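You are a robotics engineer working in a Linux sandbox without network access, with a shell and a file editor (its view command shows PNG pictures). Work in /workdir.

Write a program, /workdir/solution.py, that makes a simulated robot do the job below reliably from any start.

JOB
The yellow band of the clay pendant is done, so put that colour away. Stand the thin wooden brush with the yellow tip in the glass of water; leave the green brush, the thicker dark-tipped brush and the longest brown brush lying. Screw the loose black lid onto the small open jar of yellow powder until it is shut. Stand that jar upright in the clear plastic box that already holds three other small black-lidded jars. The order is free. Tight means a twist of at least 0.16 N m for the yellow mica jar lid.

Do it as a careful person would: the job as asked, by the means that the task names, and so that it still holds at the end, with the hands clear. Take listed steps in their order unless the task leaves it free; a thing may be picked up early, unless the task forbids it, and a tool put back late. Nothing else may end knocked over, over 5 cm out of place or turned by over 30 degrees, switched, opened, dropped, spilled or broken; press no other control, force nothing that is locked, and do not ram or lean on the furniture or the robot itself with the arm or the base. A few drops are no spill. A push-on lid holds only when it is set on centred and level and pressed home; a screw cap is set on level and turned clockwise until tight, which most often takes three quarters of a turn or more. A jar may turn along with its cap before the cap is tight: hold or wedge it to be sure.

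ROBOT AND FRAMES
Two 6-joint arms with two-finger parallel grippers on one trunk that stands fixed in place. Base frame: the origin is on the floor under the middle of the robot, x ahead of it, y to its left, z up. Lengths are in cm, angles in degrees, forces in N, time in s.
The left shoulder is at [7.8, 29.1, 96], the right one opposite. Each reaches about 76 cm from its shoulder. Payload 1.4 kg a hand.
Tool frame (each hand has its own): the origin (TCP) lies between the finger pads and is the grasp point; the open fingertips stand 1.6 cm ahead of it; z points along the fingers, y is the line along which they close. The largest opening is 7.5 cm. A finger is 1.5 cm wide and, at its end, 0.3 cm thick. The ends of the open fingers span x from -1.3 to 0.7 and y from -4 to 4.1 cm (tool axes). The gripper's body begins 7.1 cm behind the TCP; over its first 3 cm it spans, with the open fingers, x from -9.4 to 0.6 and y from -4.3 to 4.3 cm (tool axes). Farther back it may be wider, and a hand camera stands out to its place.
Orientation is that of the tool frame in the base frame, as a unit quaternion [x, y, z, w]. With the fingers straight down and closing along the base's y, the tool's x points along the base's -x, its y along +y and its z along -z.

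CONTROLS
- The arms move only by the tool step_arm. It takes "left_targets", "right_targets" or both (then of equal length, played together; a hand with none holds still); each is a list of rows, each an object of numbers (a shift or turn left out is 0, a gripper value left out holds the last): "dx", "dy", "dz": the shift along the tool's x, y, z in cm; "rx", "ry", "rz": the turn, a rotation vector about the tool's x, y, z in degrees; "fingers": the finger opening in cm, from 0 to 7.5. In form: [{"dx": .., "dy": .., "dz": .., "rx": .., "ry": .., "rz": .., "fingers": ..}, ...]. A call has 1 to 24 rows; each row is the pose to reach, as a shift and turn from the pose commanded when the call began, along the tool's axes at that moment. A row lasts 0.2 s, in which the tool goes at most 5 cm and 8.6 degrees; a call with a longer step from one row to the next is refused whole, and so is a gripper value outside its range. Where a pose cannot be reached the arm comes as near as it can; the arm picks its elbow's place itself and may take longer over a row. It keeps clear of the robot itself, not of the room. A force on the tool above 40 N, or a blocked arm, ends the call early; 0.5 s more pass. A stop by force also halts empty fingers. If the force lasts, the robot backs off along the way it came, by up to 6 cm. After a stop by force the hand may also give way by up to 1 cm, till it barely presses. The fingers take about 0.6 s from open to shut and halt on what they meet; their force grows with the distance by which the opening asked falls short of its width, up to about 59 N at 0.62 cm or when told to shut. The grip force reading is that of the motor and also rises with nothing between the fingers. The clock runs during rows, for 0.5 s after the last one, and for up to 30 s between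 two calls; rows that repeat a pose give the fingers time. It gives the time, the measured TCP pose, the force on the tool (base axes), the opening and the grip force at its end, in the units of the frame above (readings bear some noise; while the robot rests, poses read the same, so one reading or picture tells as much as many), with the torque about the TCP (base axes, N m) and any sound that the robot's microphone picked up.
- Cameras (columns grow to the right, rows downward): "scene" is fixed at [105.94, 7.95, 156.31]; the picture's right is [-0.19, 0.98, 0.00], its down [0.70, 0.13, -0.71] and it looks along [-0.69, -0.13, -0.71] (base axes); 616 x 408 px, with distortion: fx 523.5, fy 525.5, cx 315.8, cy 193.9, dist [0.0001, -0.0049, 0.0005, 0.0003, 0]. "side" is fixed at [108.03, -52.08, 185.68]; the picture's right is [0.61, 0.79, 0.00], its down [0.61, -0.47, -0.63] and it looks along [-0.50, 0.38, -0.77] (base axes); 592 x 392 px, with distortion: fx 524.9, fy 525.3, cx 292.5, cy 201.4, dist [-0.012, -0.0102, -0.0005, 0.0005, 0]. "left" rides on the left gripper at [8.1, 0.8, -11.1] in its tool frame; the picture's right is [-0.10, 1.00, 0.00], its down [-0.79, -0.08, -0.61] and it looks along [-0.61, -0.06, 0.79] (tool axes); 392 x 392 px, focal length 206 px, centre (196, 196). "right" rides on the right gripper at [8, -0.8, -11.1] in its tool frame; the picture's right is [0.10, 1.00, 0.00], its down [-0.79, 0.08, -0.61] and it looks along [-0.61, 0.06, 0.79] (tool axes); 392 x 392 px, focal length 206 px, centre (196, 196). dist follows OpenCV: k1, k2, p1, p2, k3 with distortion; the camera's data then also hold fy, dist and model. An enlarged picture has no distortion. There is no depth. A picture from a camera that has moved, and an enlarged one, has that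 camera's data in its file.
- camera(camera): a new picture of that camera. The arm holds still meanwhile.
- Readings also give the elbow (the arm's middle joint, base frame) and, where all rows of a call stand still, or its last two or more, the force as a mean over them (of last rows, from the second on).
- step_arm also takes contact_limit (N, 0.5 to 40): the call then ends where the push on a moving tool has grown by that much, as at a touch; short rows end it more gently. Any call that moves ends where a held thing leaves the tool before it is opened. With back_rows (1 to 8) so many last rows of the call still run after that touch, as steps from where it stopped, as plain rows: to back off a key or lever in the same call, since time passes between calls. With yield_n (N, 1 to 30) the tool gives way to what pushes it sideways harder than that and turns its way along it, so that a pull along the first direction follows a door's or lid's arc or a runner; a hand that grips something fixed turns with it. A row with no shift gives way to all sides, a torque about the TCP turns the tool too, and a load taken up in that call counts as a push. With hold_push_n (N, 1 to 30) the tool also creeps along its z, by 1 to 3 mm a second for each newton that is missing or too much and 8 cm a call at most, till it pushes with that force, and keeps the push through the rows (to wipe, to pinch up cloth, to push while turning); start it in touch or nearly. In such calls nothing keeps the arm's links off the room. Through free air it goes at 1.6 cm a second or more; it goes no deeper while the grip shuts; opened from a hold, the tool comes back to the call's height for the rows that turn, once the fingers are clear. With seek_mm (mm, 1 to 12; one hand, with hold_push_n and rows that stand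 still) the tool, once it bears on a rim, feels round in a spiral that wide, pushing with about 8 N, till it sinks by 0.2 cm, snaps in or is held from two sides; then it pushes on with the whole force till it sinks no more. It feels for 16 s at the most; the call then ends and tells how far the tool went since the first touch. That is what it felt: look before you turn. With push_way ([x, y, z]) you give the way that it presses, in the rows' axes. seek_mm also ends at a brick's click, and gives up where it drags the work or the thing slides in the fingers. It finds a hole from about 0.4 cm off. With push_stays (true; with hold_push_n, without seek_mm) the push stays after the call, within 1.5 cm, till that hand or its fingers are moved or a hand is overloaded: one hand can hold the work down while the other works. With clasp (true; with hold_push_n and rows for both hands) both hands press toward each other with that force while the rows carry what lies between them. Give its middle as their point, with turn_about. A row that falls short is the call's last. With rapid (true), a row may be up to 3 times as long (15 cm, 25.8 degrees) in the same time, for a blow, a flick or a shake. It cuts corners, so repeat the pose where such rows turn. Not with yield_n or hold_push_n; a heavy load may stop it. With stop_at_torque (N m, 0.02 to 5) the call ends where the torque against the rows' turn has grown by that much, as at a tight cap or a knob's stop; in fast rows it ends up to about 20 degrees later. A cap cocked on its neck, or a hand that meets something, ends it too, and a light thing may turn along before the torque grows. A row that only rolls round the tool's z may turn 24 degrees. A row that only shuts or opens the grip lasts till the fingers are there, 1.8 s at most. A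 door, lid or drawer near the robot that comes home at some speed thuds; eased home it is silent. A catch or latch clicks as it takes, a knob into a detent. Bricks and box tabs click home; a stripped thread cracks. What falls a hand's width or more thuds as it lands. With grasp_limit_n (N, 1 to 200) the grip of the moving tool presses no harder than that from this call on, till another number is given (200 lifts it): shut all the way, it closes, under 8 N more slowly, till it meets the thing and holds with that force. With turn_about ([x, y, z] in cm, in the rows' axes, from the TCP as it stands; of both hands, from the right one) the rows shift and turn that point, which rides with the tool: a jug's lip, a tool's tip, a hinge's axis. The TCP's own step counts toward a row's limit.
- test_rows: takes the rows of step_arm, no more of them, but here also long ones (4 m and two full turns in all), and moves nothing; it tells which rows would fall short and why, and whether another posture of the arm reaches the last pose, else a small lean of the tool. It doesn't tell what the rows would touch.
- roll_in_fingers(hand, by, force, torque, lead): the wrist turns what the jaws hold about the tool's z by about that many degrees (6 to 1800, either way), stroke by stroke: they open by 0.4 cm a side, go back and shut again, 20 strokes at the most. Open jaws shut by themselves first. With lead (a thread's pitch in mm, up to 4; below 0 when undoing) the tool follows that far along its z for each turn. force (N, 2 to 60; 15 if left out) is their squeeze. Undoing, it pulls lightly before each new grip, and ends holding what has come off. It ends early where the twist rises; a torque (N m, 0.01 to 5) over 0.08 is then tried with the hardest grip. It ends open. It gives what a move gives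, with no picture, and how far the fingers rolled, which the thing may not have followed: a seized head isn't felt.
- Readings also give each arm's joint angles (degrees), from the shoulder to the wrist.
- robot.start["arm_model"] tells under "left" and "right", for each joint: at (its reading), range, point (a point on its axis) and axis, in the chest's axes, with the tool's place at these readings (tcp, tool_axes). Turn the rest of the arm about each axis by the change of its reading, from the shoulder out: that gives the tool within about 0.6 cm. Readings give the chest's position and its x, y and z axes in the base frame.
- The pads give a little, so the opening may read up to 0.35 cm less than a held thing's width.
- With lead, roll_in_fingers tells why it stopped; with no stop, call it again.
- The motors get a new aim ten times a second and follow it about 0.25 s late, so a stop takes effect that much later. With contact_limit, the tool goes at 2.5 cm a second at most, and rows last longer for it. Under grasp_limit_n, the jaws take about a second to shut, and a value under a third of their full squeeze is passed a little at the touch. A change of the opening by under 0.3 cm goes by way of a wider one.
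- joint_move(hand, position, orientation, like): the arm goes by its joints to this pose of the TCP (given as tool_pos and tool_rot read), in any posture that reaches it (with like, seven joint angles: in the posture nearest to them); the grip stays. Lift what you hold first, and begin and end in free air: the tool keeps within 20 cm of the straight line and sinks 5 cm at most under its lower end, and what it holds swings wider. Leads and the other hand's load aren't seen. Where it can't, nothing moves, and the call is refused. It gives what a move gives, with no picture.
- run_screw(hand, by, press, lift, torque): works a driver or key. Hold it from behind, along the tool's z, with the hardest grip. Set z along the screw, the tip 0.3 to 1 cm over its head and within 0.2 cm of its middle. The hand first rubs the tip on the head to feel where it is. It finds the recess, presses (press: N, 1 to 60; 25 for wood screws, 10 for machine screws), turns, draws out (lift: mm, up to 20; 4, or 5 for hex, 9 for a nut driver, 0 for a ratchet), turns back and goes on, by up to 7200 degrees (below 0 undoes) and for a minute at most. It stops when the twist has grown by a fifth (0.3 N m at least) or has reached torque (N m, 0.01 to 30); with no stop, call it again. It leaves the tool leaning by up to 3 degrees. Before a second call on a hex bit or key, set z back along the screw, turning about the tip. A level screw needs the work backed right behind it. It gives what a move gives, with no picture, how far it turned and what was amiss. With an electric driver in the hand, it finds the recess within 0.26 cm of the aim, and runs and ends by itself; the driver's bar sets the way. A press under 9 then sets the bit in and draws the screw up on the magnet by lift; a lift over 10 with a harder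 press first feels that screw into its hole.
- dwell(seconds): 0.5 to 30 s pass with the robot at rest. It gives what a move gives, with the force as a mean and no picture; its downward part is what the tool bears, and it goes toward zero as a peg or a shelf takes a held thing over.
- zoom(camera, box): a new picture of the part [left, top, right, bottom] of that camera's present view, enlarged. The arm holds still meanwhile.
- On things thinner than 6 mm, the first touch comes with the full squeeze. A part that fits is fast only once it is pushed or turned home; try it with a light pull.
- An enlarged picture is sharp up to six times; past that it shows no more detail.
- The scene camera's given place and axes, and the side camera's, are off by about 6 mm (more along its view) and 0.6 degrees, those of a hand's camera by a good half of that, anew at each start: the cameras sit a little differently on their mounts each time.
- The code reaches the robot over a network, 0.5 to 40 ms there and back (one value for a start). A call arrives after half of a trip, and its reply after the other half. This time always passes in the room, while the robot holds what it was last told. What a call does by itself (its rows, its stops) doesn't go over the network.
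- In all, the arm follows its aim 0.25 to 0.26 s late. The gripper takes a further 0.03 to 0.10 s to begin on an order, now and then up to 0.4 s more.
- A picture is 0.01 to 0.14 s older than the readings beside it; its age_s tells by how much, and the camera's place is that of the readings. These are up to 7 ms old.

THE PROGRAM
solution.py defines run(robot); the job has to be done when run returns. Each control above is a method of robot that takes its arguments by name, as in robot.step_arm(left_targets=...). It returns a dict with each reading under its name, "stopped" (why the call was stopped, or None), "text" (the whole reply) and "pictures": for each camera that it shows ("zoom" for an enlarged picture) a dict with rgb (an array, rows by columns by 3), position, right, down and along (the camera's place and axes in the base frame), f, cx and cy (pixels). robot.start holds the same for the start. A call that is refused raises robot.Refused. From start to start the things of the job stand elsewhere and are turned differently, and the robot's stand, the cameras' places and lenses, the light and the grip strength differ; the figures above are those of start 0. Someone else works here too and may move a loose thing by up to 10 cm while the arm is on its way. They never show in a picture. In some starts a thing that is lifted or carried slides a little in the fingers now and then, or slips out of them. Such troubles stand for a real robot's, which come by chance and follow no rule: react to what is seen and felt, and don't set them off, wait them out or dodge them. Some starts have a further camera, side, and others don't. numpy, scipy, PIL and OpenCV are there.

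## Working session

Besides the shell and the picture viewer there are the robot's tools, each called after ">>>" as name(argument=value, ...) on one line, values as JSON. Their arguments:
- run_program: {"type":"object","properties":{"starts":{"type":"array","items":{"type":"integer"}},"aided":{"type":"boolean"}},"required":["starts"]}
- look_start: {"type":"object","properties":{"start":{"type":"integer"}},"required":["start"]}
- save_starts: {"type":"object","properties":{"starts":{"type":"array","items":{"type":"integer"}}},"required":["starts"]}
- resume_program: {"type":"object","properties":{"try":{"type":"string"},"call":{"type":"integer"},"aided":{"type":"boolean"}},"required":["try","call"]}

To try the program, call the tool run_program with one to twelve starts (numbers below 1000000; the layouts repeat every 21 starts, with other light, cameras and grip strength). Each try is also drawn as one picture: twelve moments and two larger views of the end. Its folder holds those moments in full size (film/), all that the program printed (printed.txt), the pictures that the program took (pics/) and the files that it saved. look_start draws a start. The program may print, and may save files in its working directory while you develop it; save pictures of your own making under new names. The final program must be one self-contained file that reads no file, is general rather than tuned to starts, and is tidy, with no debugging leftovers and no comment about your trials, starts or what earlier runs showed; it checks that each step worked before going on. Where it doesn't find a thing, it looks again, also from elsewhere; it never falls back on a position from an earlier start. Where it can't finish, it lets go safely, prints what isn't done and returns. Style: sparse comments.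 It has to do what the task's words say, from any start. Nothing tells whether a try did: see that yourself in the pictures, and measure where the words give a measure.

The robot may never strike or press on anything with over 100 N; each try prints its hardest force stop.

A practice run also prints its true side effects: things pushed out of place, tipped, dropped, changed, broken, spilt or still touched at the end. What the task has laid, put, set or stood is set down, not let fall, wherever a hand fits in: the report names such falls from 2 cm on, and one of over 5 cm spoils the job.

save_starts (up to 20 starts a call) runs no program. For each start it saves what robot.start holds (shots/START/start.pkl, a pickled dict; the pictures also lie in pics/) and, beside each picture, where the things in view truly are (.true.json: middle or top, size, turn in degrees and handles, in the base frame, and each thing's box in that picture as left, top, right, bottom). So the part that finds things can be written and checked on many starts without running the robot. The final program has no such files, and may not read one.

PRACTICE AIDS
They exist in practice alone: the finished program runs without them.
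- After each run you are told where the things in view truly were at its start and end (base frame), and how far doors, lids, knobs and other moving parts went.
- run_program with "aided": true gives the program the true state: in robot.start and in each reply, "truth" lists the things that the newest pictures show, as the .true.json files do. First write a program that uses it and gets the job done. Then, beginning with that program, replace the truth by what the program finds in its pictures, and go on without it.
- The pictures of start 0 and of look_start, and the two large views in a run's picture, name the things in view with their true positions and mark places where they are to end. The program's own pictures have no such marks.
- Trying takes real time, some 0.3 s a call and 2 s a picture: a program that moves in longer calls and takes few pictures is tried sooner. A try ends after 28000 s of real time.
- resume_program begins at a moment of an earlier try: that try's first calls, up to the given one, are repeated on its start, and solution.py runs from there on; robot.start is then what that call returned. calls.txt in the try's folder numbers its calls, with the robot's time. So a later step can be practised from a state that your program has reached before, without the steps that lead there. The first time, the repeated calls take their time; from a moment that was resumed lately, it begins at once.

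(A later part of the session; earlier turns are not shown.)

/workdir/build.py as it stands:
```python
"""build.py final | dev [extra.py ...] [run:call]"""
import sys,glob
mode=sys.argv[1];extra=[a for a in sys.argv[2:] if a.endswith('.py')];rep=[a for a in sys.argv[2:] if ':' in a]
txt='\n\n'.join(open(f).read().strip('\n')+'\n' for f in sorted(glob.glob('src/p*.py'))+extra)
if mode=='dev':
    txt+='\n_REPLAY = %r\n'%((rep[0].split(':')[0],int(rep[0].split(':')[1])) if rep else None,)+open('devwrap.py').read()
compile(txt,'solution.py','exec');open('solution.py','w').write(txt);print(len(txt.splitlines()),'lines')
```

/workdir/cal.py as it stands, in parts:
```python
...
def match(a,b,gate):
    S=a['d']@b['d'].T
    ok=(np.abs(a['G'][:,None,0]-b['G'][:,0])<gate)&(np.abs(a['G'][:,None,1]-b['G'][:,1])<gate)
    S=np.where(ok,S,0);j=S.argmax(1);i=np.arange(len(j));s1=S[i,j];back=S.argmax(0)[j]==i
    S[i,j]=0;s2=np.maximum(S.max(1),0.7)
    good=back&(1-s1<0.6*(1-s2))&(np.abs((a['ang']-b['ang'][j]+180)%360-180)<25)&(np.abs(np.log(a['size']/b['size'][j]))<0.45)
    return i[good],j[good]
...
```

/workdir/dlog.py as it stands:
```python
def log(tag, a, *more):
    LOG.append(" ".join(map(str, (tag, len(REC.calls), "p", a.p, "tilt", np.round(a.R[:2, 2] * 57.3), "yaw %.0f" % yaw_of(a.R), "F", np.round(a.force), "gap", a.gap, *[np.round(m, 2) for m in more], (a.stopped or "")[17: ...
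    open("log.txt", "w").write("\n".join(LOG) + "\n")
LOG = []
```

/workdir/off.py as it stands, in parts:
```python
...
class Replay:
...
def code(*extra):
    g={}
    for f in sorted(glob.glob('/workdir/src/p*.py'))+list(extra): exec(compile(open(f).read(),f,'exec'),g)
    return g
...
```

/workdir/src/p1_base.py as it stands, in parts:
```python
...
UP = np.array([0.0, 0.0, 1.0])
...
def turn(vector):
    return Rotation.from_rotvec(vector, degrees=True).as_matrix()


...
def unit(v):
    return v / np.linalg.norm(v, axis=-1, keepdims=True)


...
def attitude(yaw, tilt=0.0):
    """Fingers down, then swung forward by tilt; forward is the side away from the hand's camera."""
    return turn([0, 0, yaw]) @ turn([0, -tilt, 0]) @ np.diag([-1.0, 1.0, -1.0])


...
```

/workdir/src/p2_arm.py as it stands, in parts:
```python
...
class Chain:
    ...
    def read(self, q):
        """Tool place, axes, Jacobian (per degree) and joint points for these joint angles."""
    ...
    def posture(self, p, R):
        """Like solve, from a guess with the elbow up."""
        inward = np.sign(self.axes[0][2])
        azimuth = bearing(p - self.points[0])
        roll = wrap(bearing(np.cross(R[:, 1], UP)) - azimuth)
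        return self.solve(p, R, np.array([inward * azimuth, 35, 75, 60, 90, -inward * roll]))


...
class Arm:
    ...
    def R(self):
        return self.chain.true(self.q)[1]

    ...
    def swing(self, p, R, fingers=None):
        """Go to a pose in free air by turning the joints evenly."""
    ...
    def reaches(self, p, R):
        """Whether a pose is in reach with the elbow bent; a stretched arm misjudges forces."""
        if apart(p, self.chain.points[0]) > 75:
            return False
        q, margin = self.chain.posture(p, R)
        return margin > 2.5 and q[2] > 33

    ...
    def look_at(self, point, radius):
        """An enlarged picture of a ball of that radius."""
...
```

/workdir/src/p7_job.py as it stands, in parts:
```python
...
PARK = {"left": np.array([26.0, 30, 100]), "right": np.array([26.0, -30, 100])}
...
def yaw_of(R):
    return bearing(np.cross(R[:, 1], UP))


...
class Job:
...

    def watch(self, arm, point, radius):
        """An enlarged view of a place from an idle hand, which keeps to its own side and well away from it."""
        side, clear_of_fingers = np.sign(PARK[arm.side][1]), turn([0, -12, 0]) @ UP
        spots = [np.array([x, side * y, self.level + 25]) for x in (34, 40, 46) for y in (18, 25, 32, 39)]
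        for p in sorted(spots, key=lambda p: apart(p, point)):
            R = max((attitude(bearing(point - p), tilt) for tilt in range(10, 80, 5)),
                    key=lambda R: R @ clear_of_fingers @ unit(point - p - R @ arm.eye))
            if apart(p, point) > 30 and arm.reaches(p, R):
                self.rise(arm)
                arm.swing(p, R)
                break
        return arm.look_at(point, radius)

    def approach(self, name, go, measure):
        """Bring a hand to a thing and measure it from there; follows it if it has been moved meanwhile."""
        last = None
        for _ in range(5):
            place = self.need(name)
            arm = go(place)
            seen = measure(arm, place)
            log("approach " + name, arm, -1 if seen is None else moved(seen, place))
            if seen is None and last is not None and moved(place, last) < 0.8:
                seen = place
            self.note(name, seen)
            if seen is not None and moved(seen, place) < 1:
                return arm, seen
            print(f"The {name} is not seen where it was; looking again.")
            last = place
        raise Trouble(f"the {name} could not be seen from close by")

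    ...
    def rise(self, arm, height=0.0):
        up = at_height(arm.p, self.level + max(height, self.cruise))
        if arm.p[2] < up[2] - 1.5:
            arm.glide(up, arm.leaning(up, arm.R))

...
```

```bash
cd /workdir && python3 - <<'EOF'
s=open('src/p7_job.py').read()
def sub(a,b,new):
    global s
    i=s.index(a);j=s.index(b,i);s=s[:i]+new+s[j:]
sub('    def watch(','    def approach','''    def watch(self, arm, point, radius):
        """An enlarged view of a place from an idle hand, which keeps to its own side."""
        side, clear_of_fingers = np.sign(PARK[arm.side][1]), turn([0, -12, 0]) @ UP
        p = np.array([28, side * np.clip(side * point[1] + 23, 25, 40), self.level + 25])
        attitudes = [attitude(yaw, tilt) for yaw in range(-70, 80, 10) for tilt in range(10, 80, 5)]
        attitudes.sort(key=lambda R: -R @ clear_of_fingers @ unit(point - p - R @ arm.eye))
        self.rise(arm)
        arm.swing(p, next((R for R in attitudes if arm.reaches(p, R)), attitude(0, 30)))
        return arm.look_at(point, radius)

''')
open('src/p7_job.py','w').write(s)
EOF
cat > t16.py <<'EOF'
import off,numpy as np
g=off.code();globals().update({k:v for k,v in g.items() if not k.startswith('__')})
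rb=off.Replay('026_start0');J=Job(rb)
for arm in J.arms:
    arm.swing=lambda p,R:print(arm.side,point,p,round(yaw_of(R)),round(np.degrees(np.arccos(-R[2,2]))),arm.chain.posture(p,R)[0],(R.T@unit(point-p-R@arm.eye)));arm.look_at=lambda *a:None
    for point in ([64,-15.6,83.6],[59,-20.6,83.6],[39.5,3,95],[34.5,-2,95],[34.5,-10,90]):
        point=np.array(point);J.watch(arm,point,9)
EOF
python3 t16.py && python3 build.py dev dlog.py
```

```text
left [ 64.  -15.6  83.6] [ 28.  25. 105.] -50 60 [-17.03 -36.6  126.12  56.11  36.98 -49.71] [-0.24  0.01  0.97]
left [ 59.  -20.6  83.6] [ 28.  25. 105.] -60 60 [-19.25 -27.36 120.01  69.29  31.52 -69.21] [-0.24  0.05  0.97]
left [39.5  3.  95. ] [ 28.  26. 105.] -60 70 [-28.79 -23.36 122.3   77.67  19.83 -86.44] [-0.19 -0.06  0.98]
left [34.5 -2.  95. ] [ 28.  25. 105.] -70 60 [-19.89 -17.62 113.39  84.03  29.82 -89.78] [-0.31 -0.09  0.95]
left [ 34.5 -10.   90. ] [ 28.  25. 105.] -70 60 [-19.89 -17.62 113.39  84.03  29.82 -89.78] [-0.25 -0.13  0.96]
right [ 64.  -15.6  83.6] [ 28.  -38.6 105. ] 30 60 [-52.02 -22.21 116.8   71.78  30.78 -74.34] [-0.18  0.04  0.98]
right [ 59.  -20.6  83.6] [ 28. -40. 105.] 30 55 [-51.35 -18.7  112.16  74.32  35.76 -75.15] [-0.21  0.04  0.98]
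right [39.5  3.  95. ] [ 28. -25. 105.] 60 70 [-25.76 -26.84 124.55  70.74  20.23 -77.78] [-0.21  0.11  0.97]
right [34.5 -2.  95. ] [ 28. -25. 105.] 70 60 [-19.88 -17.64 113.41  84.03  29.82 -89.77] [-0.3   0.07  0.95]
right [ 34.5 -10.   90. ] [ 28. -33. 105.] 50 55 [-37.64 -18.55 111.7   83.46  34.9  -85.89] [-0.21  0.26  0.94]
1692 lines
```

>>> run_program(starts=[10,11,12,13,14,16,17,21], aided=true)

```text
start 10: the program ran to its end; ended at 285 s after 174 calls; force stops 0; side effects: none; picture: runs/030_start10/film.png
truly, at the start (base frame, cm): round paint brush middle [31.2, 11.5, 80.4], turned 92.0 degrees; water cup top [34.5, -1.9, 80.7], turned -90.0 degrees; yellow mica jar middle [41.1, 10.5, 81.8], turned 161.0 degrees; clear pigment box top [58.9, -20.6, 80.1], turned -116.0 degrees; short paint brush middle [34.2, 9.5, 80.4], turned -79.0 degrees; brush water glass middle [34.5, -1.8, 83.9], turned -90.0 degrees; thin paint brush middle [37.4, 11.7, 80.4], turned -69.0 degrees; yellow mica jar lid middle [38.0, 4.0, 80.8], turned -90.0 degrees; paper scrap middle [38.7, 21.5, 80.3], its own corners [[32.3, 24.0, 80.7], [38.1, 14.7, 81.3], [45.2, 18.9, 80.8], [39.3, 28.4, 80.4]], 100% lying open; long paint brush middle [39.9, -5.8, 80.5], turned -7.0 degrees; oval clay pendant middle [40.0, 22.3, 80.3], turned -60.0 degrees; silicone mat middle [43.5, 12.3, 80.1], turned -90.0 degrees; glitter pot lid middle [42.9, -2.1, 80.9], turned -70.0 degrees; order form middle [32.1, -28.2, 80.0], its own corners [[25.6, -14.0, 80.1], [24.6, -41.9, 80.0], [38.6, -42.4, 80.0], [39.6, -14.5, 80.0]], 100% lying open; needle tool middle [46.8, 13.8, 80.5], turned -32.0 degrees; glitter pot middle [42.9, -2.1, 80.6], turned -70.0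 degrees
truly, at the end (base frame, cm): round paint brush middle [31.2, 11.5, 80.4], turned 92.0 degrees; water cup top [34.5, -1.9, 80.6], turned -90.0 degrees; yellow mica jar middle [62.1, -18.6, 81.8], turned 21.0 degrees; clear pigment box top [58.9, -20.6, 80.1], turned -116.0 degrees; order form middle [32.1, -28.2, 80.0], its own corners [[25.6, -14.0, 80.1], [24.6, -41.9, 80.0], [38.6, -42.4, 80.0], [39.6, -14.5, 80.0]], 100% lying open; clay scrap middle [44.0, -29.4, 84.6], turned 168.0 degrees; clear plastic bag middle [43.8, -29.3, 84.5]; clay scrap middle [43.8, -29.6, 83.9], turned -124.0 degrees; paper scrap middle [38.7, 21.5, 80.3], its own corners [[32.3, 24.0, 80.7], [38.1, 14.7, 81.3], [45.2, 18.9, 80.8], [39.3, 28.4, 80.4]], 100% lying open; clay scrap middle [44.2, -29.3, 83.2], turned -170.0 degrees; clay scrap middle [43.7, -29.6, 82.4], turned -138.0 degrees; oval clay pendant middle [40.0, 22.3, 80.3], turned -60.0 degrees; purple mica jar lid middle [45.3, 29.9, 83.0], turned 92.0 degrees; clay scrap middle [44.0, -29.5, 81.5], turned -164.0 degrees; packing slip middle [42.4, -24.8, 80.0], its own corners [[37.7, -13.7, 80.0], [33.9, -33.3, 80.0], [47.1, -35.9, 80.0], [50.9, -16.3, 80.0]], 100% lying open; clay scrap middle [43.9, -29.5, 80.7], turned -150.0 degrees
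While trying to stand the brush in the glass: there is no way to grip the brush.
While trying to stand the brush in the glass: there is no way to grip the brush.
While trying to stand the brush in the glass: there is no way to grip the brush.
While trying to stand the brush in the glass: there is no way to grip the brush.
Not done: stand the brush in the glass.
calls 174

start 11: the program ran to its end; ended at 336 s after 200 calls; force stops 0; side effects: none; picture: runs/030_start11/film.png
truly, at the start (base frame, cm): round paint brush middle [36.2, 11.5, 80.4], turned 92.0 degrees; water cup top [39.5, -1.9, 80.7], turned -90.0 degrees; yellow mica jar middle [46.1, 10.5, 81.8], turned 161.0 degrees; clear pigment box top [63.9, -20.6, 80.1], turned -116.0 degrees; brush water glass middle [39.5, -1.8, 83.9], turned -90.0 degrees; short paint brush middle [39.2, 9.5, 80.4], turned -79.0 degrees; thin paint brush middle [42.4, 11.7, 80.4], turned -69.0 degrees; paper scrap middle [43.7, 21.5, 80.3], its own corners [[37.3, 24.0, 80.7], [43.1, 14.7, 81.3], [50.2, 18.9, 80.8], [44.3, 28.4, 80.4]], 100% lying open; yellow mica jar lid middle [43.0, 4.0, 80.8], turned -90.0 degrees; long paint brush middle [44.9, -5.8, 80.5], turned -7.0 degrees; oval clay pendant middle [45.0, 22.3, 80.3], turned -60.0 degrees; order form middle [37.1, -28.2, 80.0], its own corners [[30.6, -14.0, 80.1], [29.6, -41.9, 80.0], [43.6, -42.4, 80.0], [44.6, -14.5, 80.0]], 100% lying open; silicone mat middle [48.5, 12.3, 80.1], turned -90.0 degrees; glitter pot lid middle [47.9, -2.1, 80.9], turned -70.0 degrees; glitter pot middle [47.9, -2.1, 80.6], turned -70.0 degrees; packing slip middle [47.4, -24.8, 80.0], its own corners [[42.7, -13.7, 80.0], [38.9, -33.3, 80.0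], [52.1, -35.9, 80.0], [55.9, -16.3, 80.0]], 100% lying open
truly, at the end (base frame, cm): round paint brush middle [42.2, -4.1, 88.6], turned 139.0 degrees; water cup top [39.5, -1.9, 80.6], turned -90.0 degrees; yellow mica jar middle [66.7, -18.7, 81.8], turned 81.0 degrees; clear pigment box top [63.9, -20.6, 80.1], turned -116.0 degrees; order form middle [37.1, -28.2, 80.0], its own corners [[30.6, -14.0, 80.1], [29.6, -41.9, 80.0], [43.6, -42.4, 80.0], [44.6, -14.5, 80.0]], 100% lying open; clay scrap middle [49.0, -29.4, 84.6], turned 168.0 degrees; clear plastic bag middle [48.8, -29.3, 84.5]; clay scrap middle [48.8, -29.6, 83.9], turned -124.0 degrees; paper scrap middle [43.7, 21.5, 80.3], its own corners [[37.3, 24.0, 80.7], [43.1, 14.7, 81.3], [50.2, 18.9, 80.8], [44.3, 28.4, 80.4]], 100% lying open; oval clay pendant middle [45.0, 22.3, 80.3], turned -60.0 degrees; clay scrap middle [49.2, -29.3, 83.2], turned -170.0 degrees; clay scrap middle [48.7, -29.6, 82.4], turned -138.0 degrees; purple mica jar lid middle [50.3, 29.9, 83.0], turned 92.0 degrees; clay scrap middle [49.0, -29.5, 81.5], turned -164.0 degrees; packing slip middle [47.4, -24.8, 80.0], its own corners [[42.7, -13.7, 80.0], [38.9, -33.3, 80.0], [52.1, -35.9, 80.0], [55.9, -16.3, 80.0]], 100% lying open; clay scrap middle [48.9, -29.5, 80.7], turned -150.0 degrees
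calls 200

start 12: the program ran to its end; ended at 321 s after 193 calls; force stops 0; side effects: none; picture: runs/030_start12/film.png
truly, at the start (base frame, cm): round paint brush middle [31.2, 11.5, 80.4], turned 92.0 degrees; water cup top [34.5, -1.9, 80.7], turned -90.0 degrees; yellow mica jar middle [41.1, 10.6, 81.8], turned 161.0 degrees; clear pigment box top [58.9, -20.6, 80.1], turned -116.0 degrees; short paint brush middle [34.2, 9.5, 80.4], turned -79.0 degrees; brush water glass middle [34.5, -1.8, 83.9], turned -90.0 degrees; thin paint brush middle [37.4, 11.7, 80.4], turned -69.0 degrees; yellow mica jar lid middle [38.0, 4.0, 80.8], turned -90.0 degrees; silicone mat middle [43.5, 12.4, 80.1], turned -90.0 degrees; paper scrap middle [38.7, 21.5, 80.3], its own corners [[32.3, 24.0, 80.7], [38.1, 14.7, 81.3], [45.2, 18.9, 80.8], [39.3, 28.4, 80.4]], 100% lying open; bead pot lid middle [47.2, 6.6, 81.2], turned 67.0 degrees; needle tool middle [46.8, 13.8, 80.5], turned -32.0 degrees; oval clay pendant middle [40.0, 22.3, 80.3], turned -60.0 degrees; long paint brush middle [39.9, -5.8, 80.5], turned -7.0 degrees; glitter pot lid middle [42.9, -2.1, 80.9], turned -70.0 degrees; bead pot middle [47.2, 6.6, 80.7], turned 67.0 degrees
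truly, at the end (base frame, cm): round paint brush middle [36.8, -4.5, 88.7], turned 129.0 degrees; water cup top [34.5, -1.9, 80.6], turned -90.0 degrees; yellow mica jar middle [61.6, -17.0, 81.8], turned -130.0 degrees; clear pigment box top [58.9, -20.6, 80.1], turned -116.0 degrees; order form middle [32.1, -28.2, 80.0], its own corners [[25.6, -14.0, 80.1], [24.6, -41.9, 80.0], [38.6, -42.4, 80.0], [39.6, -14.5, 80.0]], 100% lying open; clay scrap middle [44.0, -29.4, 84.6], turned 168.0 degrees; clear plastic bag middle [43.8, -29.3, 84.5]; clay scrap middle [43.8, -29.6, 83.9], turned -124.0 degrees; clay scrap middle [44.2, -29.3, 83.2], turned -170.0 degrees; clay scrap middle [43.7, -29.6, 82.4], turned -138.0 degrees; paper scrap middle [38.7, 21.5, 80.3], its own corners [[32.3, 24.0, 80.7], [38.1, 14.7, 81.3], [45.2, 18.9, 80.8], [39.3, 28.4, 80.4]], 100% lying open; purple mica jar lid middle [45.3, 29.9, 83.0], turned 92.0 degrees; oval clay pendant middle [40.0, 22.3, 80.3], turned -60.0 degrees; clay scrap middle [44.0, -29.5, 81.5], turned -164.0 degrees; clay scrap middle [43.9, -29.5, 80.7], turned -150.0 degrees; packing slip middle [42.4, -24.8, 80.0], its own corners [[37.7, -13.7, 80.0], [33.9, -33.3, 80.0], [47.1, -35.9, 80.0], [50.9, -16.3, 80.0]], 100% lying open
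calls 193

start 13: the program ran to its end; ended at 385 s after 232 calls; force stops 0; side effects: none; picture: runs/030_start13/film.png
truly, at the start (base frame, cm): round paint brush middle [36.2, 11.5, 80.4], turned 92.0 degrees; water cup top [39.5, -1.9, 80.7], turned -90.0 degrees; yellow mica jar middle [46.1, 10.6, 81.8], turned 161.0 degrees; clear pigment box top [63.9, -20.6, 80.1], turned -116.0 degrees; brush water glass middle [39.5, -1.8, 83.9], turned -90.0 degrees; short paint brush middle [39.2, 9.5, 80.4], turned -79.0 degrees; thin paint brush middle [42.4, 11.7, 80.4], turned -69.0 degrees; paper scrap middle [43.7, 21.5, 80.3], its own corners [[37.3, 24.0, 80.7], [43.1, 14.7, 81.3], [50.2, 18.9, 80.8], [44.3, 28.4, 80.4]], 100% lying open; long paint brush middle [44.9, -5.8, 80.5], turned -7.0 degrees; oval clay pendant middle [45.0, 22.3, 80.3], turned -60.0 degrees; yellow mica jar lid middle [43.0, 4.0, 80.8], turned -90.0 degrees; glitter pot lid middle [47.9, -2.1, 80.9], turned -70.0 degrees; order form middle [37.1, -28.2, 80.0], its own corners [[30.6, -14.0, 80.1], [29.6, -41.9, 80.0], [43.6, -42.4, 80.0], [44.6, -14.5, 80.0]], 100% lying open; glitter pot middle [47.9, -2.1, 80.6], turned -70.0 degrees; silicone mat middle [48.5, 12.4, 80.1], turned -90.0 degrees; needle tool middle [51.8, 13.8, 80.5], turned -32.0 degrees
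truly, at the end (base frame, cm): round paint brush middle [42.2, -4.1, 88.6], turned 141.0 degrees; water cup top [39.5, -1.9, 80.6], turned -90.0 degrees; yellow mica jar middle [67.0, -18.8, 81.8], turned -30.0 degrees; clear pigment box top [63.9, -20.6, 80.1], turned -116.0 degrees; order form middle [37.1, -28.2, 80.0], its own corners [[30.6, -14.0, 80.1], [29.6, -41.9, 80.0], [43.6, -42.4, 80.0], [44.6, -14.5, 80.0]], 100% lying open; clay scrap middle [49.0, -29.4, 84.6], turned 168.0 degrees; clear plastic bag middle [48.8, -29.3, 84.5]; clay scrap middle [48.8, -29.6, 83.9], turned -124.0 degrees; paper scrap middle [43.7, 21.5, 80.3], its own corners [[37.3, 24.0, 80.7], [43.1, 14.7, 81.3], [50.2, 18.9, 80.8], [44.3, 28.4, 80.4]], 100% lying open; clay scrap middle [49.2, -29.3, 83.2], turned -170.0 degrees; oval clay pendant middle [45.0, 22.3, 80.3], turned -60.0 degrees; clay scrap middle [48.7, -29.6, 82.4], turned -138.0 degrees; purple mica jar lid middle [50.3, 29.9, 83.0], turned 92.0 degrees; clay scrap middle [49.0, -29.5, 81.5], turned -164.0 degrees; packing slip middle [47.4, -24.8, 80.0], its own corners [[42.7, -13.7, 80.0], [38.9, -33.3, 80.0], [52.1, -35.9, 80.0], [55.9, -16.3, 80.0]], 100% lying open; clay scrap middle [48.9, -29.5, 80.7], turned -150.0 degrees
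calls 232

start 14: the program ran to its end; ended at 348 s after 211 calls; force stops 0; side effects: none; picture: runs/030_start14/film.png
truly, at the start (base frame, cm): round paint brush middle [31.2, 11.5, 80.4], turned 92.0 degrees; water cup top [34.5, -1.9, 80.7], turned -90.0 degrees; yellow mica jar middle [41.1, 10.5, 81.8], turned 161.0 degrees; clear pigment box top [58.9, -20.6, 80.1], turned -116.0 degrees; short paint brush middle [34.2, 9.5, 80.4], turned -79.0 degrees; thin paint brush middle [37.4, 11.7, 80.4], turned -69.0 degrees; yellow mica jar lid middle [38.0, 4.0, 80.8], turned -90.0 degrees; brush water glass middle [34.5, -1.8, 83.9], turned -90.0 degrees; paper scrap middle [38.7, 21.5, 80.3], its own corners [[32.3, 24.0, 80.7], [38.1, 14.7, 81.3], [45.2, 18.9, 80.8], [39.3, 28.4, 80.4]], 100% lying open; silicone mat middle [43.5, 12.3, 80.1], turned -90.0 degrees; oval clay pendant middle [40.0, 22.3, 80.3], turned -60.0 degrees; long paint brush middle [39.9, -5.8, 80.5], turned -7.0 degrees; order form middle [32.1, -28.2, 80.0], its own corners [[25.6, -14.0, 80.1], [24.6, -41.9, 80.0], [38.6, -42.4, 80.0], [39.6, -14.5, 80.0]], 100% lying open; needle tool middle [46.8, 13.8, 80.5], turned -32.0 degrees; bead pot lid middle [47.2, 6.6, 81.2], turned 67.0 degrees; clay scrap middle [44.0, -29.4, 84.6], turned 168.0 degrees
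truly, at the end (base frame, cm): round paint brush middle [36.7, -4.5, 88.7], turned 129.0 degrees; water cup top [34.5, -1.9, 80.6], turned -90.0 degrees; yellow mica jar middle [62.2, -18.9, 81.8], turned -10.0 degrees; clear pigment box top [58.9, -20.6, 80.1], turned -116.0 degrees; order form middle [32.1, -28.2, 80.0], its own corners [[25.6, -14.0, 80.1], [24.6, -41.9, 80.0], [38.6, -42.4, 80.0], [39.6, -14.5, 80.0]], 100% lying open; clay scrap middle [44.0, -29.4, 84.6], turned 168.0 degrees; clear plastic bag middle [43.8, -29.3, 84.5]; clay scrap middle [43.8, -29.6, 83.9], turned -124.0 degrees; clay scrap middle [44.2, -29.3, 83.2], turned -170.0 degrees; purple mica jar lid middle [45.3, 29.9, 83.0], turned 92.0 degrees; clay scrap middle [43.7, -29.6, 82.4], turned -138.0 degrees; paper scrap middle [38.7, 21.5, 80.3], its own corners [[32.3, 24.0, 80.7], [38.1, 14.7, 81.3], [45.2, 18.9, 80.8], [39.3, 28.4, 80.4]], 100% lying open; oval clay pendant middle [40.0, 22.3, 80.3], turned -60.0 degrees; clay scrap middle [44.0, -29.5, 81.5], turned -164.0 degrees; purple mica jar middle [45.3, 29.9, 81.8], turned 92.0 degrees; clay scrap middle [43.9, -29.5, 80.7], turned -150.0 degrees
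calls 211

start 16: the program ran to its end; ended at 336 s after 202 calls; force stops 0; side effects: none; picture: runs/030_start16/film.png
truly, at the start (base frame, cm): round paint brush middle [36.2, 11.5, 80.4], turned 92.0 degrees; water cup top [39.5, -1.9, 80.7], turned -90.0 degrees; yellow mica jar middle [46.1, 10.5, 81.8], turned 161.0 degrees; clear pigment box top [63.9, -20.6, 80.1], turned -116.0 degrees; short paint brush middle [39.2, 9.5, 80.4], turned -79.0 degrees; brush water glass middle [39.5, -1.8, 83.9], turned -90.0 degrees; thin paint brush middle [42.4, 11.7, 80.4], turned -69.0 degrees; yellow mica jar lid middle [43.0, 4.0, 80.8], turned -90.0 degrees; paper scrap middle [43.7, 21.5, 80.3], its own corners [[37.3, 24.0, 80.7], [43.1, 14.7, 81.3], [50.2, 18.9, 80.8], [44.3, 28.4, 80.4]], 100% lying open; order form middle [37.1, -28.2, 80.0], its own corners [[30.6, -14.0, 80.1], [29.6, -41.9, 80.0], [43.6, -42.4, 80.0], [44.6, -14.5, 80.0]], 100% lying open; long paint brush middle [44.9, -5.8, 80.5], turned -7.0 degrees; oval clay pendant middle [45.0, 22.3, 80.3], turned -60.0 degrees; silicone mat middle [48.5, 12.3, 80.1], turned -90.0 degrees; glitter pot lid middle [47.9, -2.1, 80.9], turned -70.0 degrees; packing slip middle [47.4, -24.8, 80.0], its own corners [[42.7, -13.7, 80.0], [38.9, -33.3, 80.0], [52.1, -35.9, 80.0], [55.9, -16.3, 80.0]], 100% lying open; clay scrap middle [49.0, -29.4, 84.6], turned 168.0 degrees
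truly, at the end (base frame, cm): round paint brush middle [42.4, -3.8, 88.7], turned 148.0 degrees; water cup top [39.5, -1.9, 80.6], turned -90.0 degrees; yellow mica jar middle [67.0, -18.8, 81.8], turned -9.0 degrees; clear pigment box top [63.9, -20.6, 80.1], turned -116.0 degrees; order form middle [37.1, -28.2, 80.0], its own corners [[30.6, -14.0, 80.1], [29.6, -41.9, 80.0], [43.6, -42.4, 80.0], [44.6, -14.5, 80.0]], 100% lying open; clay scrap middle [49.0, -29.4, 84.6], turned 168.0 degrees; clear plastic bag middle [48.8, -29.3, 84.5]; clay scrap middle [48.8, -29.6, 83.9], turned -124.0 degrees; paper scrap middle [43.7, 21.5, 80.3], its own corners [[37.3, 24.0, 80.7], [43.1, 14.7, 81.3], [50.2, 18.9, 80.8], [44.3, 28.4, 80.4]], 100% lying open; clay scrap middle [49.2, -29.3, 83.2], turned -170.0 degrees; clay scrap middle [48.7, -29.6, 82.4], turned -138.0 degrees; oval clay pendant middle [45.0, 22.3, 80.3], turned -60.0 degrees; purple mica jar lid middle [50.3, 29.9, 83.0], turned 92.0 degrees; clay scrap middle [49.0, -29.5, 81.5], turned -164.0 degrees; packing slip middle [47.4, -24.8, 80.0], its own corners [[42.7, -13.7, 80.0], [38.9, -33.3, 80.0], [52.1, -35.9, 80.0], [55.9, -16.3, 80.0]], 100% lying open; clay scrap middle [48.9, -29.5, 80.7], turned -150.0 degrees
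calls 202

start 17: the program ran to its end; ended at 328 s after 206 calls; force stops 0; side effects: none; picture: runs/030_start17/film.png
truly, at the start (base frame, cm): round paint brush middle [36.2, 11.5, 80.4], turned 92.0 degrees; water cup top [39.5, -1.9, 80.7], turned -90.0 degrees; yellow mica jar middle [46.1, 10.5, 81.8], turned 161.0 degrees; clear pigment box top [63.9, -20.6, 80.1], turned -116.0 degrees; brush water glass middle [39.5, -1.8, 83.9], turned -90.0 degrees; short paint brush middle [39.2, 9.5, 80.4], turned -79.0 degrees; thin paint brush middle [42.4, 11.7, 80.4], turned -69.0 degrees; yellow mica jar lid middle [43.0, 4.0, 80.8], turned -90.0 degrees; long paint brush middle [44.9, -5.8, 80.5], turned -7.0 degrees; paper scrap middle [43.7, 21.5, 80.3], its own corners [[37.3, 24.0, 80.7], [43.1, 14.7, 81.3], [50.2, 18.9, 80.8], [44.3, 28.4, 80.4]], 100% lying open; glitter pot lid middle [47.9, -2.1, 80.9], turned -70.0 degrees; order form middle [37.1, -28.2, 80.0], its own corners [[30.6, -14.0, 80.1], [29.6, -41.9, 80.0], [43.6, -42.4, 80.0], [44.6, -14.5, 80.0]], 100% lying open; glitter pot middle [47.9, -2.1, 80.6], turned -70.0 degrees; oval clay pendant middle [45.0, 22.3, 80.3], turned -60.0 degrees; silicone mat middle [48.5, 12.3, 80.1], turned -90.0 degrees; needle tool middle [51.8, 13.8, 80.5], turned -32.0 degrees
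truly, at the end (base frame, cm): round paint brush middle [42.2, -4.1, 88.6], turned 141.0 degrees; water cup top [39.5, -1.9, 80.6], turned -90.0 degrees; yellow mica jar middle [66.7, -19.0, 81.8], turned -4.0 degrees; clear pigment box top [63.9, -20.6, 80.1], turned -116.0 degrees; order form middle [37.1, -28.2, 80.0], its own corners [[30.6, -14.0, 80.1], [29.6, -41.9, 80.0], [43.6, -42.4, 80.0], [44.6, -14.5, 80.0]], 100% lying open; clay scrap middle [49.0, -29.4, 84.6], turned 168.0 degrees; clear plastic bag middle [48.8, -29.3, 84.5]; clay scrap middle [48.8, -29.6, 83.9], turned -124.0 degrees; paper scrap middle [43.7, 21.5, 80.3], its own corners [[37.3, 24.0, 80.7], [43.1, 14.7, 81.3], [50.2, 18.9, 80.8], [44.3, 28.4, 80.4]], 100% lying open; clay scrap middle [49.2, -29.3, 83.2], turned -170.0 degrees; clay scrap middle [48.7, -29.6, 82.4], turned -138.0 degrees; oval clay pendant middle [45.0, 22.3, 80.3], turned -60.0 degrees; purple mica jar lid middle [50.3, 29.9, 83.0], turned 92.0 degrees; clay scrap middle [49.0, -29.5, 81.5], turned -164.0 degrees; packing slip middle [47.4, -24.8, 80.0], its own corners [[42.7, -13.7, 80.0], [38.9, -33.3, 80.0], [52.1, -35.9, 80.0], [55.9, -16.3, 80.0]], 100% lying open; clay scrap middle [48.9, -29.5, 80.7], turned -150.0 degrees
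calls 206

start 21: the program ran to its end; ended at 331 s after 201 calls; force stops 0; side effects: none; picture: runs/030_start21/film.png
truly, at the start (base frame, cm): round paint brush middle [36.2, 16.5, 80.4], turned 92.0 degrees; water cup top [39.5, 3.1, 80.7], turned -90.0 degrees; yellow mica jar middle [46.1, 15.5, 81.8], turned 161.0 degrees; clear pigment box top [63.9, -15.6, 80.1], turned -116.0 degrees; short paint brush middle [39.2, 14.5, 80.4], turned -79.0 degrees; brush water glass middle [39.5, 3.2, 83.9], turned -90.0 degrees; thin paint brush middle [42.4, 16.7, 80.4], turned -69.0 degrees; yellow mica jar lid middle [43.0, 9.0, 80.8], turned -90.0 degrees; paper scrap middle [43.7, 26.5, 80.3], its own corners [[37.3, 29.0, 80.7], [43.1, 19.7, 81.3], [50.2, 23.9, 80.8], [44.3, 33.4, 80.4]], 100% lying open; order form middle [37.1, -23.2, 80.0], its own corners [[30.6, -9.0, 80.1], [29.6, -36.9, 80.0], [43.6, -37.4, 80.0], [44.6, -9.5, 80.0]], 100% lying open; oval clay pendant middle [45.0, 27.3, 80.3], turned -60.0 degrees; long paint brush middle [44.9, -0.8, 80.5], turned -7.0 degrees; silicone mat middle [48.5, 17.3, 80.1], turned -90.0 degrees; needle tool middle [51.8, 18.8, 80.5], turned -32.0 degrees; glitter pot lid middle [47.9, 2.9, 80.9], turned -70.0 degrees; bead pot lid middle [52.2, 11.6, 81.2], turned 67.0 degrees
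truly, at the end (base frame, cm): round paint brush middle [42.3, 1.0, 88.6], turned 142.0 degrees; water cup top [39.5, 3.1, 80.6], turned -90.0 degrees; yellow mica jar middle [67.5, -14.1, 81.8], turned -175.0 degrees; clear pigment box top [63.9, -15.6, 80.1], turned -116.0 degrees; order form middle [37.1, -23.2, 80.0], its own corners [[30.6, -9.0, 80.1], [29.6, -36.9, 80.0], [43.6, -37.4, 80.0], [44.6, -9.5, 80.0]], 100% lying open; paper scrap middle [43.7, 26.5, 80.3], its own corners [[37.3, 29.0, 80.7], [43.1, 19.7, 81.3], [50.2, 23.9, 80.8], [44.3, 33.4, 80.4]], 100% lying open; short paint brush middle [39.2, 14.5, 80.4], turned -79.0 degrees; oval clay pendant middle [45.0, 27.3, 80.3], turned -60.0 degrees; thin paint brush middle [42.4, 16.7, 80.4], turned -69.0 degrees; clay scrap middle [49.0, -24.4, 84.6], turned 168.0 degrees; clear plastic bag middle [48.8, -24.3, 84.5]; clay scrap middle [48.8, -24.6, 83.9], turned -124.0 degrees; paper wipe middle [41.8, -42.8, 80.6], its own corners [[36.2, -38.9, 80.9], [36.4, -46.9, 81.0], [47.3, -46.7, 81.1], [47.1, -38.4, 81.1]], 73% lying open; clay scrap middle [49.2, -24.3, 83.2], turned -170.0 degrees; clay scrap middle [48.7, -24.6, 82.4], turned -138.0 degrees; purple mica jar lid middle [50.3, 34.9, 83.0], turned 92.0 degrees
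calls 201
```

```bash
cd /workdir; cat > sm.py <<'EOF'
"""sm.py prefix [tags..]: compact log summary"""
import sys,glob,re
tags=sys.argv[2:]
for d in sorted(glob.glob(f'runs/{sys.argv[1]}*')):
    out=[]
    for l in open(d+'/log.txt'):
        m=re.match(r'(.*?) (\d+) p (\[.*?\]) tilt (\[.*?\]) yaw (\S+) F (\[.*?\]) gap (\S+) ?(.*)',l)
        if not m or (tags and not any(m[1].startswith(t) for t in tags)): continue
        rest=re.sub(r'\s+',' ',m[8]).replace('[ ','[').replace(' ]',']').replace('0.','.').strip()
        rest=re.sub(r'\((left|right) hand\): the torque.*','S',rest)
        out.append(f"{m[1]}@{m[2]} {m[7] if m[1] in('foot','brush grip') else ''}{rest}")
    print(d[5:],' | '.join(out))
EOF
python3 sm.py 030 twist seated "approach jar" "in hand" | cut -c1-900; echo; python3 sm.py 030 foot turn berth box "set down" stands "approach b" "approach g" "brush grip"
```

```text
030_start10 in hand@70 [.21 -.02 -.16] | approach jar@70 .11 | twist@74 .15 [.14 -.19] [. .] | twist@75 .07 [-.03 -.16] [-.1 .13] | twist@76 .08 [-.11 .05] [-.08 .24] | twist@77 .09 [-.1 .01] [. .21] | twist@78 .13 [-.22 .16] [.07 .2] | twist@79 .65 [.32 .03] [.23 .09] | seated@80 1.04 [.34 -.02] | in hand@83 [-. . -.] | in hand@87 [. .01 -.04] | in hand@137 [-.01 .01 .04] | approach jar@149 .42 | in hand@162 [-.1 -.32 -.08]
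030_start11 in hand@73 [.1 .03 -.21] | approach jar@73 .16 | twist@75 .61 [-.05 -.01] [. .] | twist@76 .96 [.27 -.05] [.03 .] | seated@77 .95 [.2 -.22] | in hand@80 [-.11 -.01 .12] | in hand@84 [.11 .01 -.17] | in hand@131 [-.01 .02 -.] | approach jar@143 .42 | in hand@158 [-.18 .03 .1]
030_start12 in hand@68 [.12 -.25 -.21] | approach jar@68 .15 | twist@72 .83 [. -.02] [. .] | seated@73 1.05 [-.06 -.19] | in hand@76 [-.03 -. .04] | in hand@80 [.03 . -.04] | in hand@126 [-. -. .04] | approach jar@141 .18 | in hand@152 [-.05 .07 -.01]
030_start13 in hand@71 [.12 .03 -.21] | approach jar@71 .05 | twist@76 .05 [.12 -.16] [. .] | twist@77 .07 [-.11 .] [-.08 .11] | twist@78 .0 [-.1 .01] [-. .11] | twist@79 .01 [-.24 .02] [.07 .1] | twist@80 -.01 [-.21 .24] [.24 .09] | twist@81 -.01 [.56 .1] [.39 -.08] | seated@82 .36 [.11 -.05] | in hand@88 [-.07 .01 .08] | in hand@90 [. . .] | approach jar@90 .14 | twist@95 -.01 [-.03 -.03] [. .] | twist@96 .73 [-.18 .06] [.02 .02] | seated@97 .83 [-.32 -.1] | in hand@100 [. . .] | in hand@104 [.04 -.01 -.08] | in hand@158 [-.05 .02 .08] | approach jar@173 .38 | in hand@189 [-.16 .07 .18]
030_start14 in hand@71 [.16 .05 -.12] | approach jar@71 .15 | twist@73 .24 [-.02 .01] [. .] | twist@74 .16 [.18 -.18] [.01 -.01] | twist@75 .12 [.25 -.21] [-.11 .12] | twist@76 .11 [.11 -.05] [-.29 .27] | twist@77 .13 [. -.07] [-.37 .3] | twist@78 .14 [.06 -.05] [-.37 .35] | seated@79 .17 [-. .01] | in hand@82 [-.01 -.02 .04] | in hand@84 [. -. -.] | approach jar@84 .22 | twist@86 .28 [.03 -.01] [. .] | twist@87 .24 [.1 .18] [-.02 .01] | twist@88 .75 [.08 .05] [-.09 -.12] | seated@89 1.08 [.1 -.12] | in hand@92 [-.07 . .13] | in hand@96 [.05 .01 -.13] | in hand@146 [-. -. -.] | approach jar@157 .14 | in hand@169 [-.2 .01 .18]
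030_start16 in hand@67 [.04 .02 -.25] | approach jar@67 .14 | twist@70 .79 [.02 .04] [. .] | seated@71 1.05 [-.04 -.18] | in hand@75 [. . .] | in hand@79 [.03 . -.04] | in hand@129 [-.04 .01 .04] | approach jar@142 .3 | in hand@160 [-.07 .11 -.01]
030_start17 in hand@72 [.17 -.12 -.21] | approach jar@72 .14 | twist@80 .57 [.02 -.03] [. .] | twist@81 1.01 [-.02 .09] [-.01 .02] | seated@82 1.04 [-.1 .04] | in hand@86 [. -. .] | in hand@92 [.02 .01 -.] | in hand@139 [-.03 -. .04] | approach jar@150 .44 | in hand@169 [-.09 .04 -.07]
030_start21 in hand@70 [.06 -.05 -.16] | approach jar@70 .2 | twist@74 .79 [-.15 .06] [. .] | seated@75 1.01 [.04 .12] | in hand@78 [.02 .02 -.04] | in hand@82 [. . .] | in hand@127 [-.03 -.01 .08] | approach jar@143 .2 | in hand@161 [-.31 .32 .38]

030_start10 foot@94 3.4 | turn@96 89.48 | foot@102 3.42 | turn@104 89.44 | foot@111 3.4 | turn@113 88.19 | foot@119 3.42 | turn@120 4.53 S | foot@127 3.44 | turn@128 .49 S | berth@132 30 | set down@139 [-.05 .02 -.05] | stands@143 [-.07 .02 .04] | box likeness@161 .89 | approach box@161 .0 | set down@167 [.05 -. .1] | stands@171 [-.11 .13 -.17]
030_start11 foot@90 3.42 | turn@92 89.15 | foot@99 3.42 | turn@101 88.8 | foot@107 3.4 | turn@109 87.72 | foot@114 3.38 | turn@115 5.79 S | foot@123 3.4 | turn@124 .78 S | berth@128 40 | set down@134 [.08 -.18 -.09] | stands@138 [.12 -.25 -.04] | box likeness@157 .86 | approach box@157 .0 | set down@165 [-.02 .02 -.33] | stands@169 [-.27 .03 -.18] | approach brush@174 .15 | brush grip@177 0.38 | approach glass@185 .16
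030_start12 foot@86 3.39 | turn@88 89.57 | foot@93 3.39 | turn@95 89.55 | foot@102 3.39 | turn@104 87.78 | foot@110 3.43 | turn@111 6.09 S | foot@117 3.39 | turn@118 .81 S | berth@122 30 | set down@128 [-.11 .13 -.12] | stands@132 [-.1 .14 -.04] | box likeness@151 .9 | approach box@151 .0 | set down@155 [.02 -.06 -.32] | stands@159 [.27 -.12 -.2] | approach brush@166 .09 | brush grip@169 0.38 | approach glass@178 .27
030_start13 foot@110 3.38 | turn@112 88.9 | foot@118 3.35 | turn@120 88.75 | foot@127 3.38 | turn@129 87.81 | foot@139 3.41 | turn@140 2.78 S | foot@150 3.41 | turn@151 .58 S | berth@155 40 | set down@160 [.13 -.01 -.05] | stands@164 [.19 -.03 -.09] | box likeness@188 .86 | approach box@188 .0 | set down@194 [.02 -.01 -.32] | stands@198 [.26 .08 -.19] | approach brush@203 .07 | brush grip@207 0.37 | approach glass@216 .28
030_start14 foot@103 3.38 | turn@105 89.67 | foot@111 3.38 | turn@113 89.16 | foot@119 3.38 | turn@121 87.73 | foot@129 3.4 | turn@130 3.94 S | foot@137 3.38 | turn@138 .36 S | berth@142 30 | set down@148 [-.02 .03 -.19] | stands@152 [-.09 -.02 -.09] | box likeness@168 .87 | approach box@168 .0 | set down@174 [.05 -. -.36] | stands@178 [.07 -.09 -.18] | approach brush@183 .15 | brush grip@188 0.37 | approach glass@197 .24
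030_start16 foot@86 3.39 | turn@88 89.37 | foot@93 3.39 | turn@95 89.22 | foot@101 3.39 | turn@103 87.71 | foot@110 3.42 | turn@111 4.82 S | foot@118 3.39 | turn@119 .8 S | berth@123 35 | set down@133 [.02 -.07 -.02] | stands@137 [.06 .17 -.04] | box likeness@159 .92 | approach box@159 .0 | set down@166 [.22 .23 .13] | stands@170 [.14 .18 -.26] | approach brush@177 .05 | brush grip@180 0.38 | approach glass@188 .16
030_start17 foot@98 3.4 | turn@100 89.68 | foot@108 3.4 | turn@110 89.24 | foot@115 3.4 | turn@117 87.6 | foot@123 3.44 | turn@124 5.46 S | foot@131 3.44 | turn@132 .63 S | berth@136 35 | set down@141 [-.22 -.01 -.05] | stands@145 [-.29 . .09] | box likeness@168 .9 | approach box@168 .0 | set down@171 [-.04 -.03 -.32] | stands@175 [-. -.01 -.19] | approach brush@180 .14 | brush grip@183 0.37 | approach glass@192 .22
030_start21 foot@88 3.41 | turn@90 89.31 | foot@95 3.39 | turn@97 89.46 | foot@103 3.4 | turn@105 87.65 | foot@110 3.38 | turn@111 6.37 S | foot@117 3.4 | turn@118 .9 S | berth@122 45 | set down@130 [.09 -.08 -.07] | stands@134 [.07 -.06 .04] | box likeness@160 .86 | approach box@160 .0 | set down@165 [.24 .02 -.04] | stands@169 [-.21 -.08 -.03] | approach brush@175 .15 | brush grip@179 0.39 | approach glass@187 .2
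```

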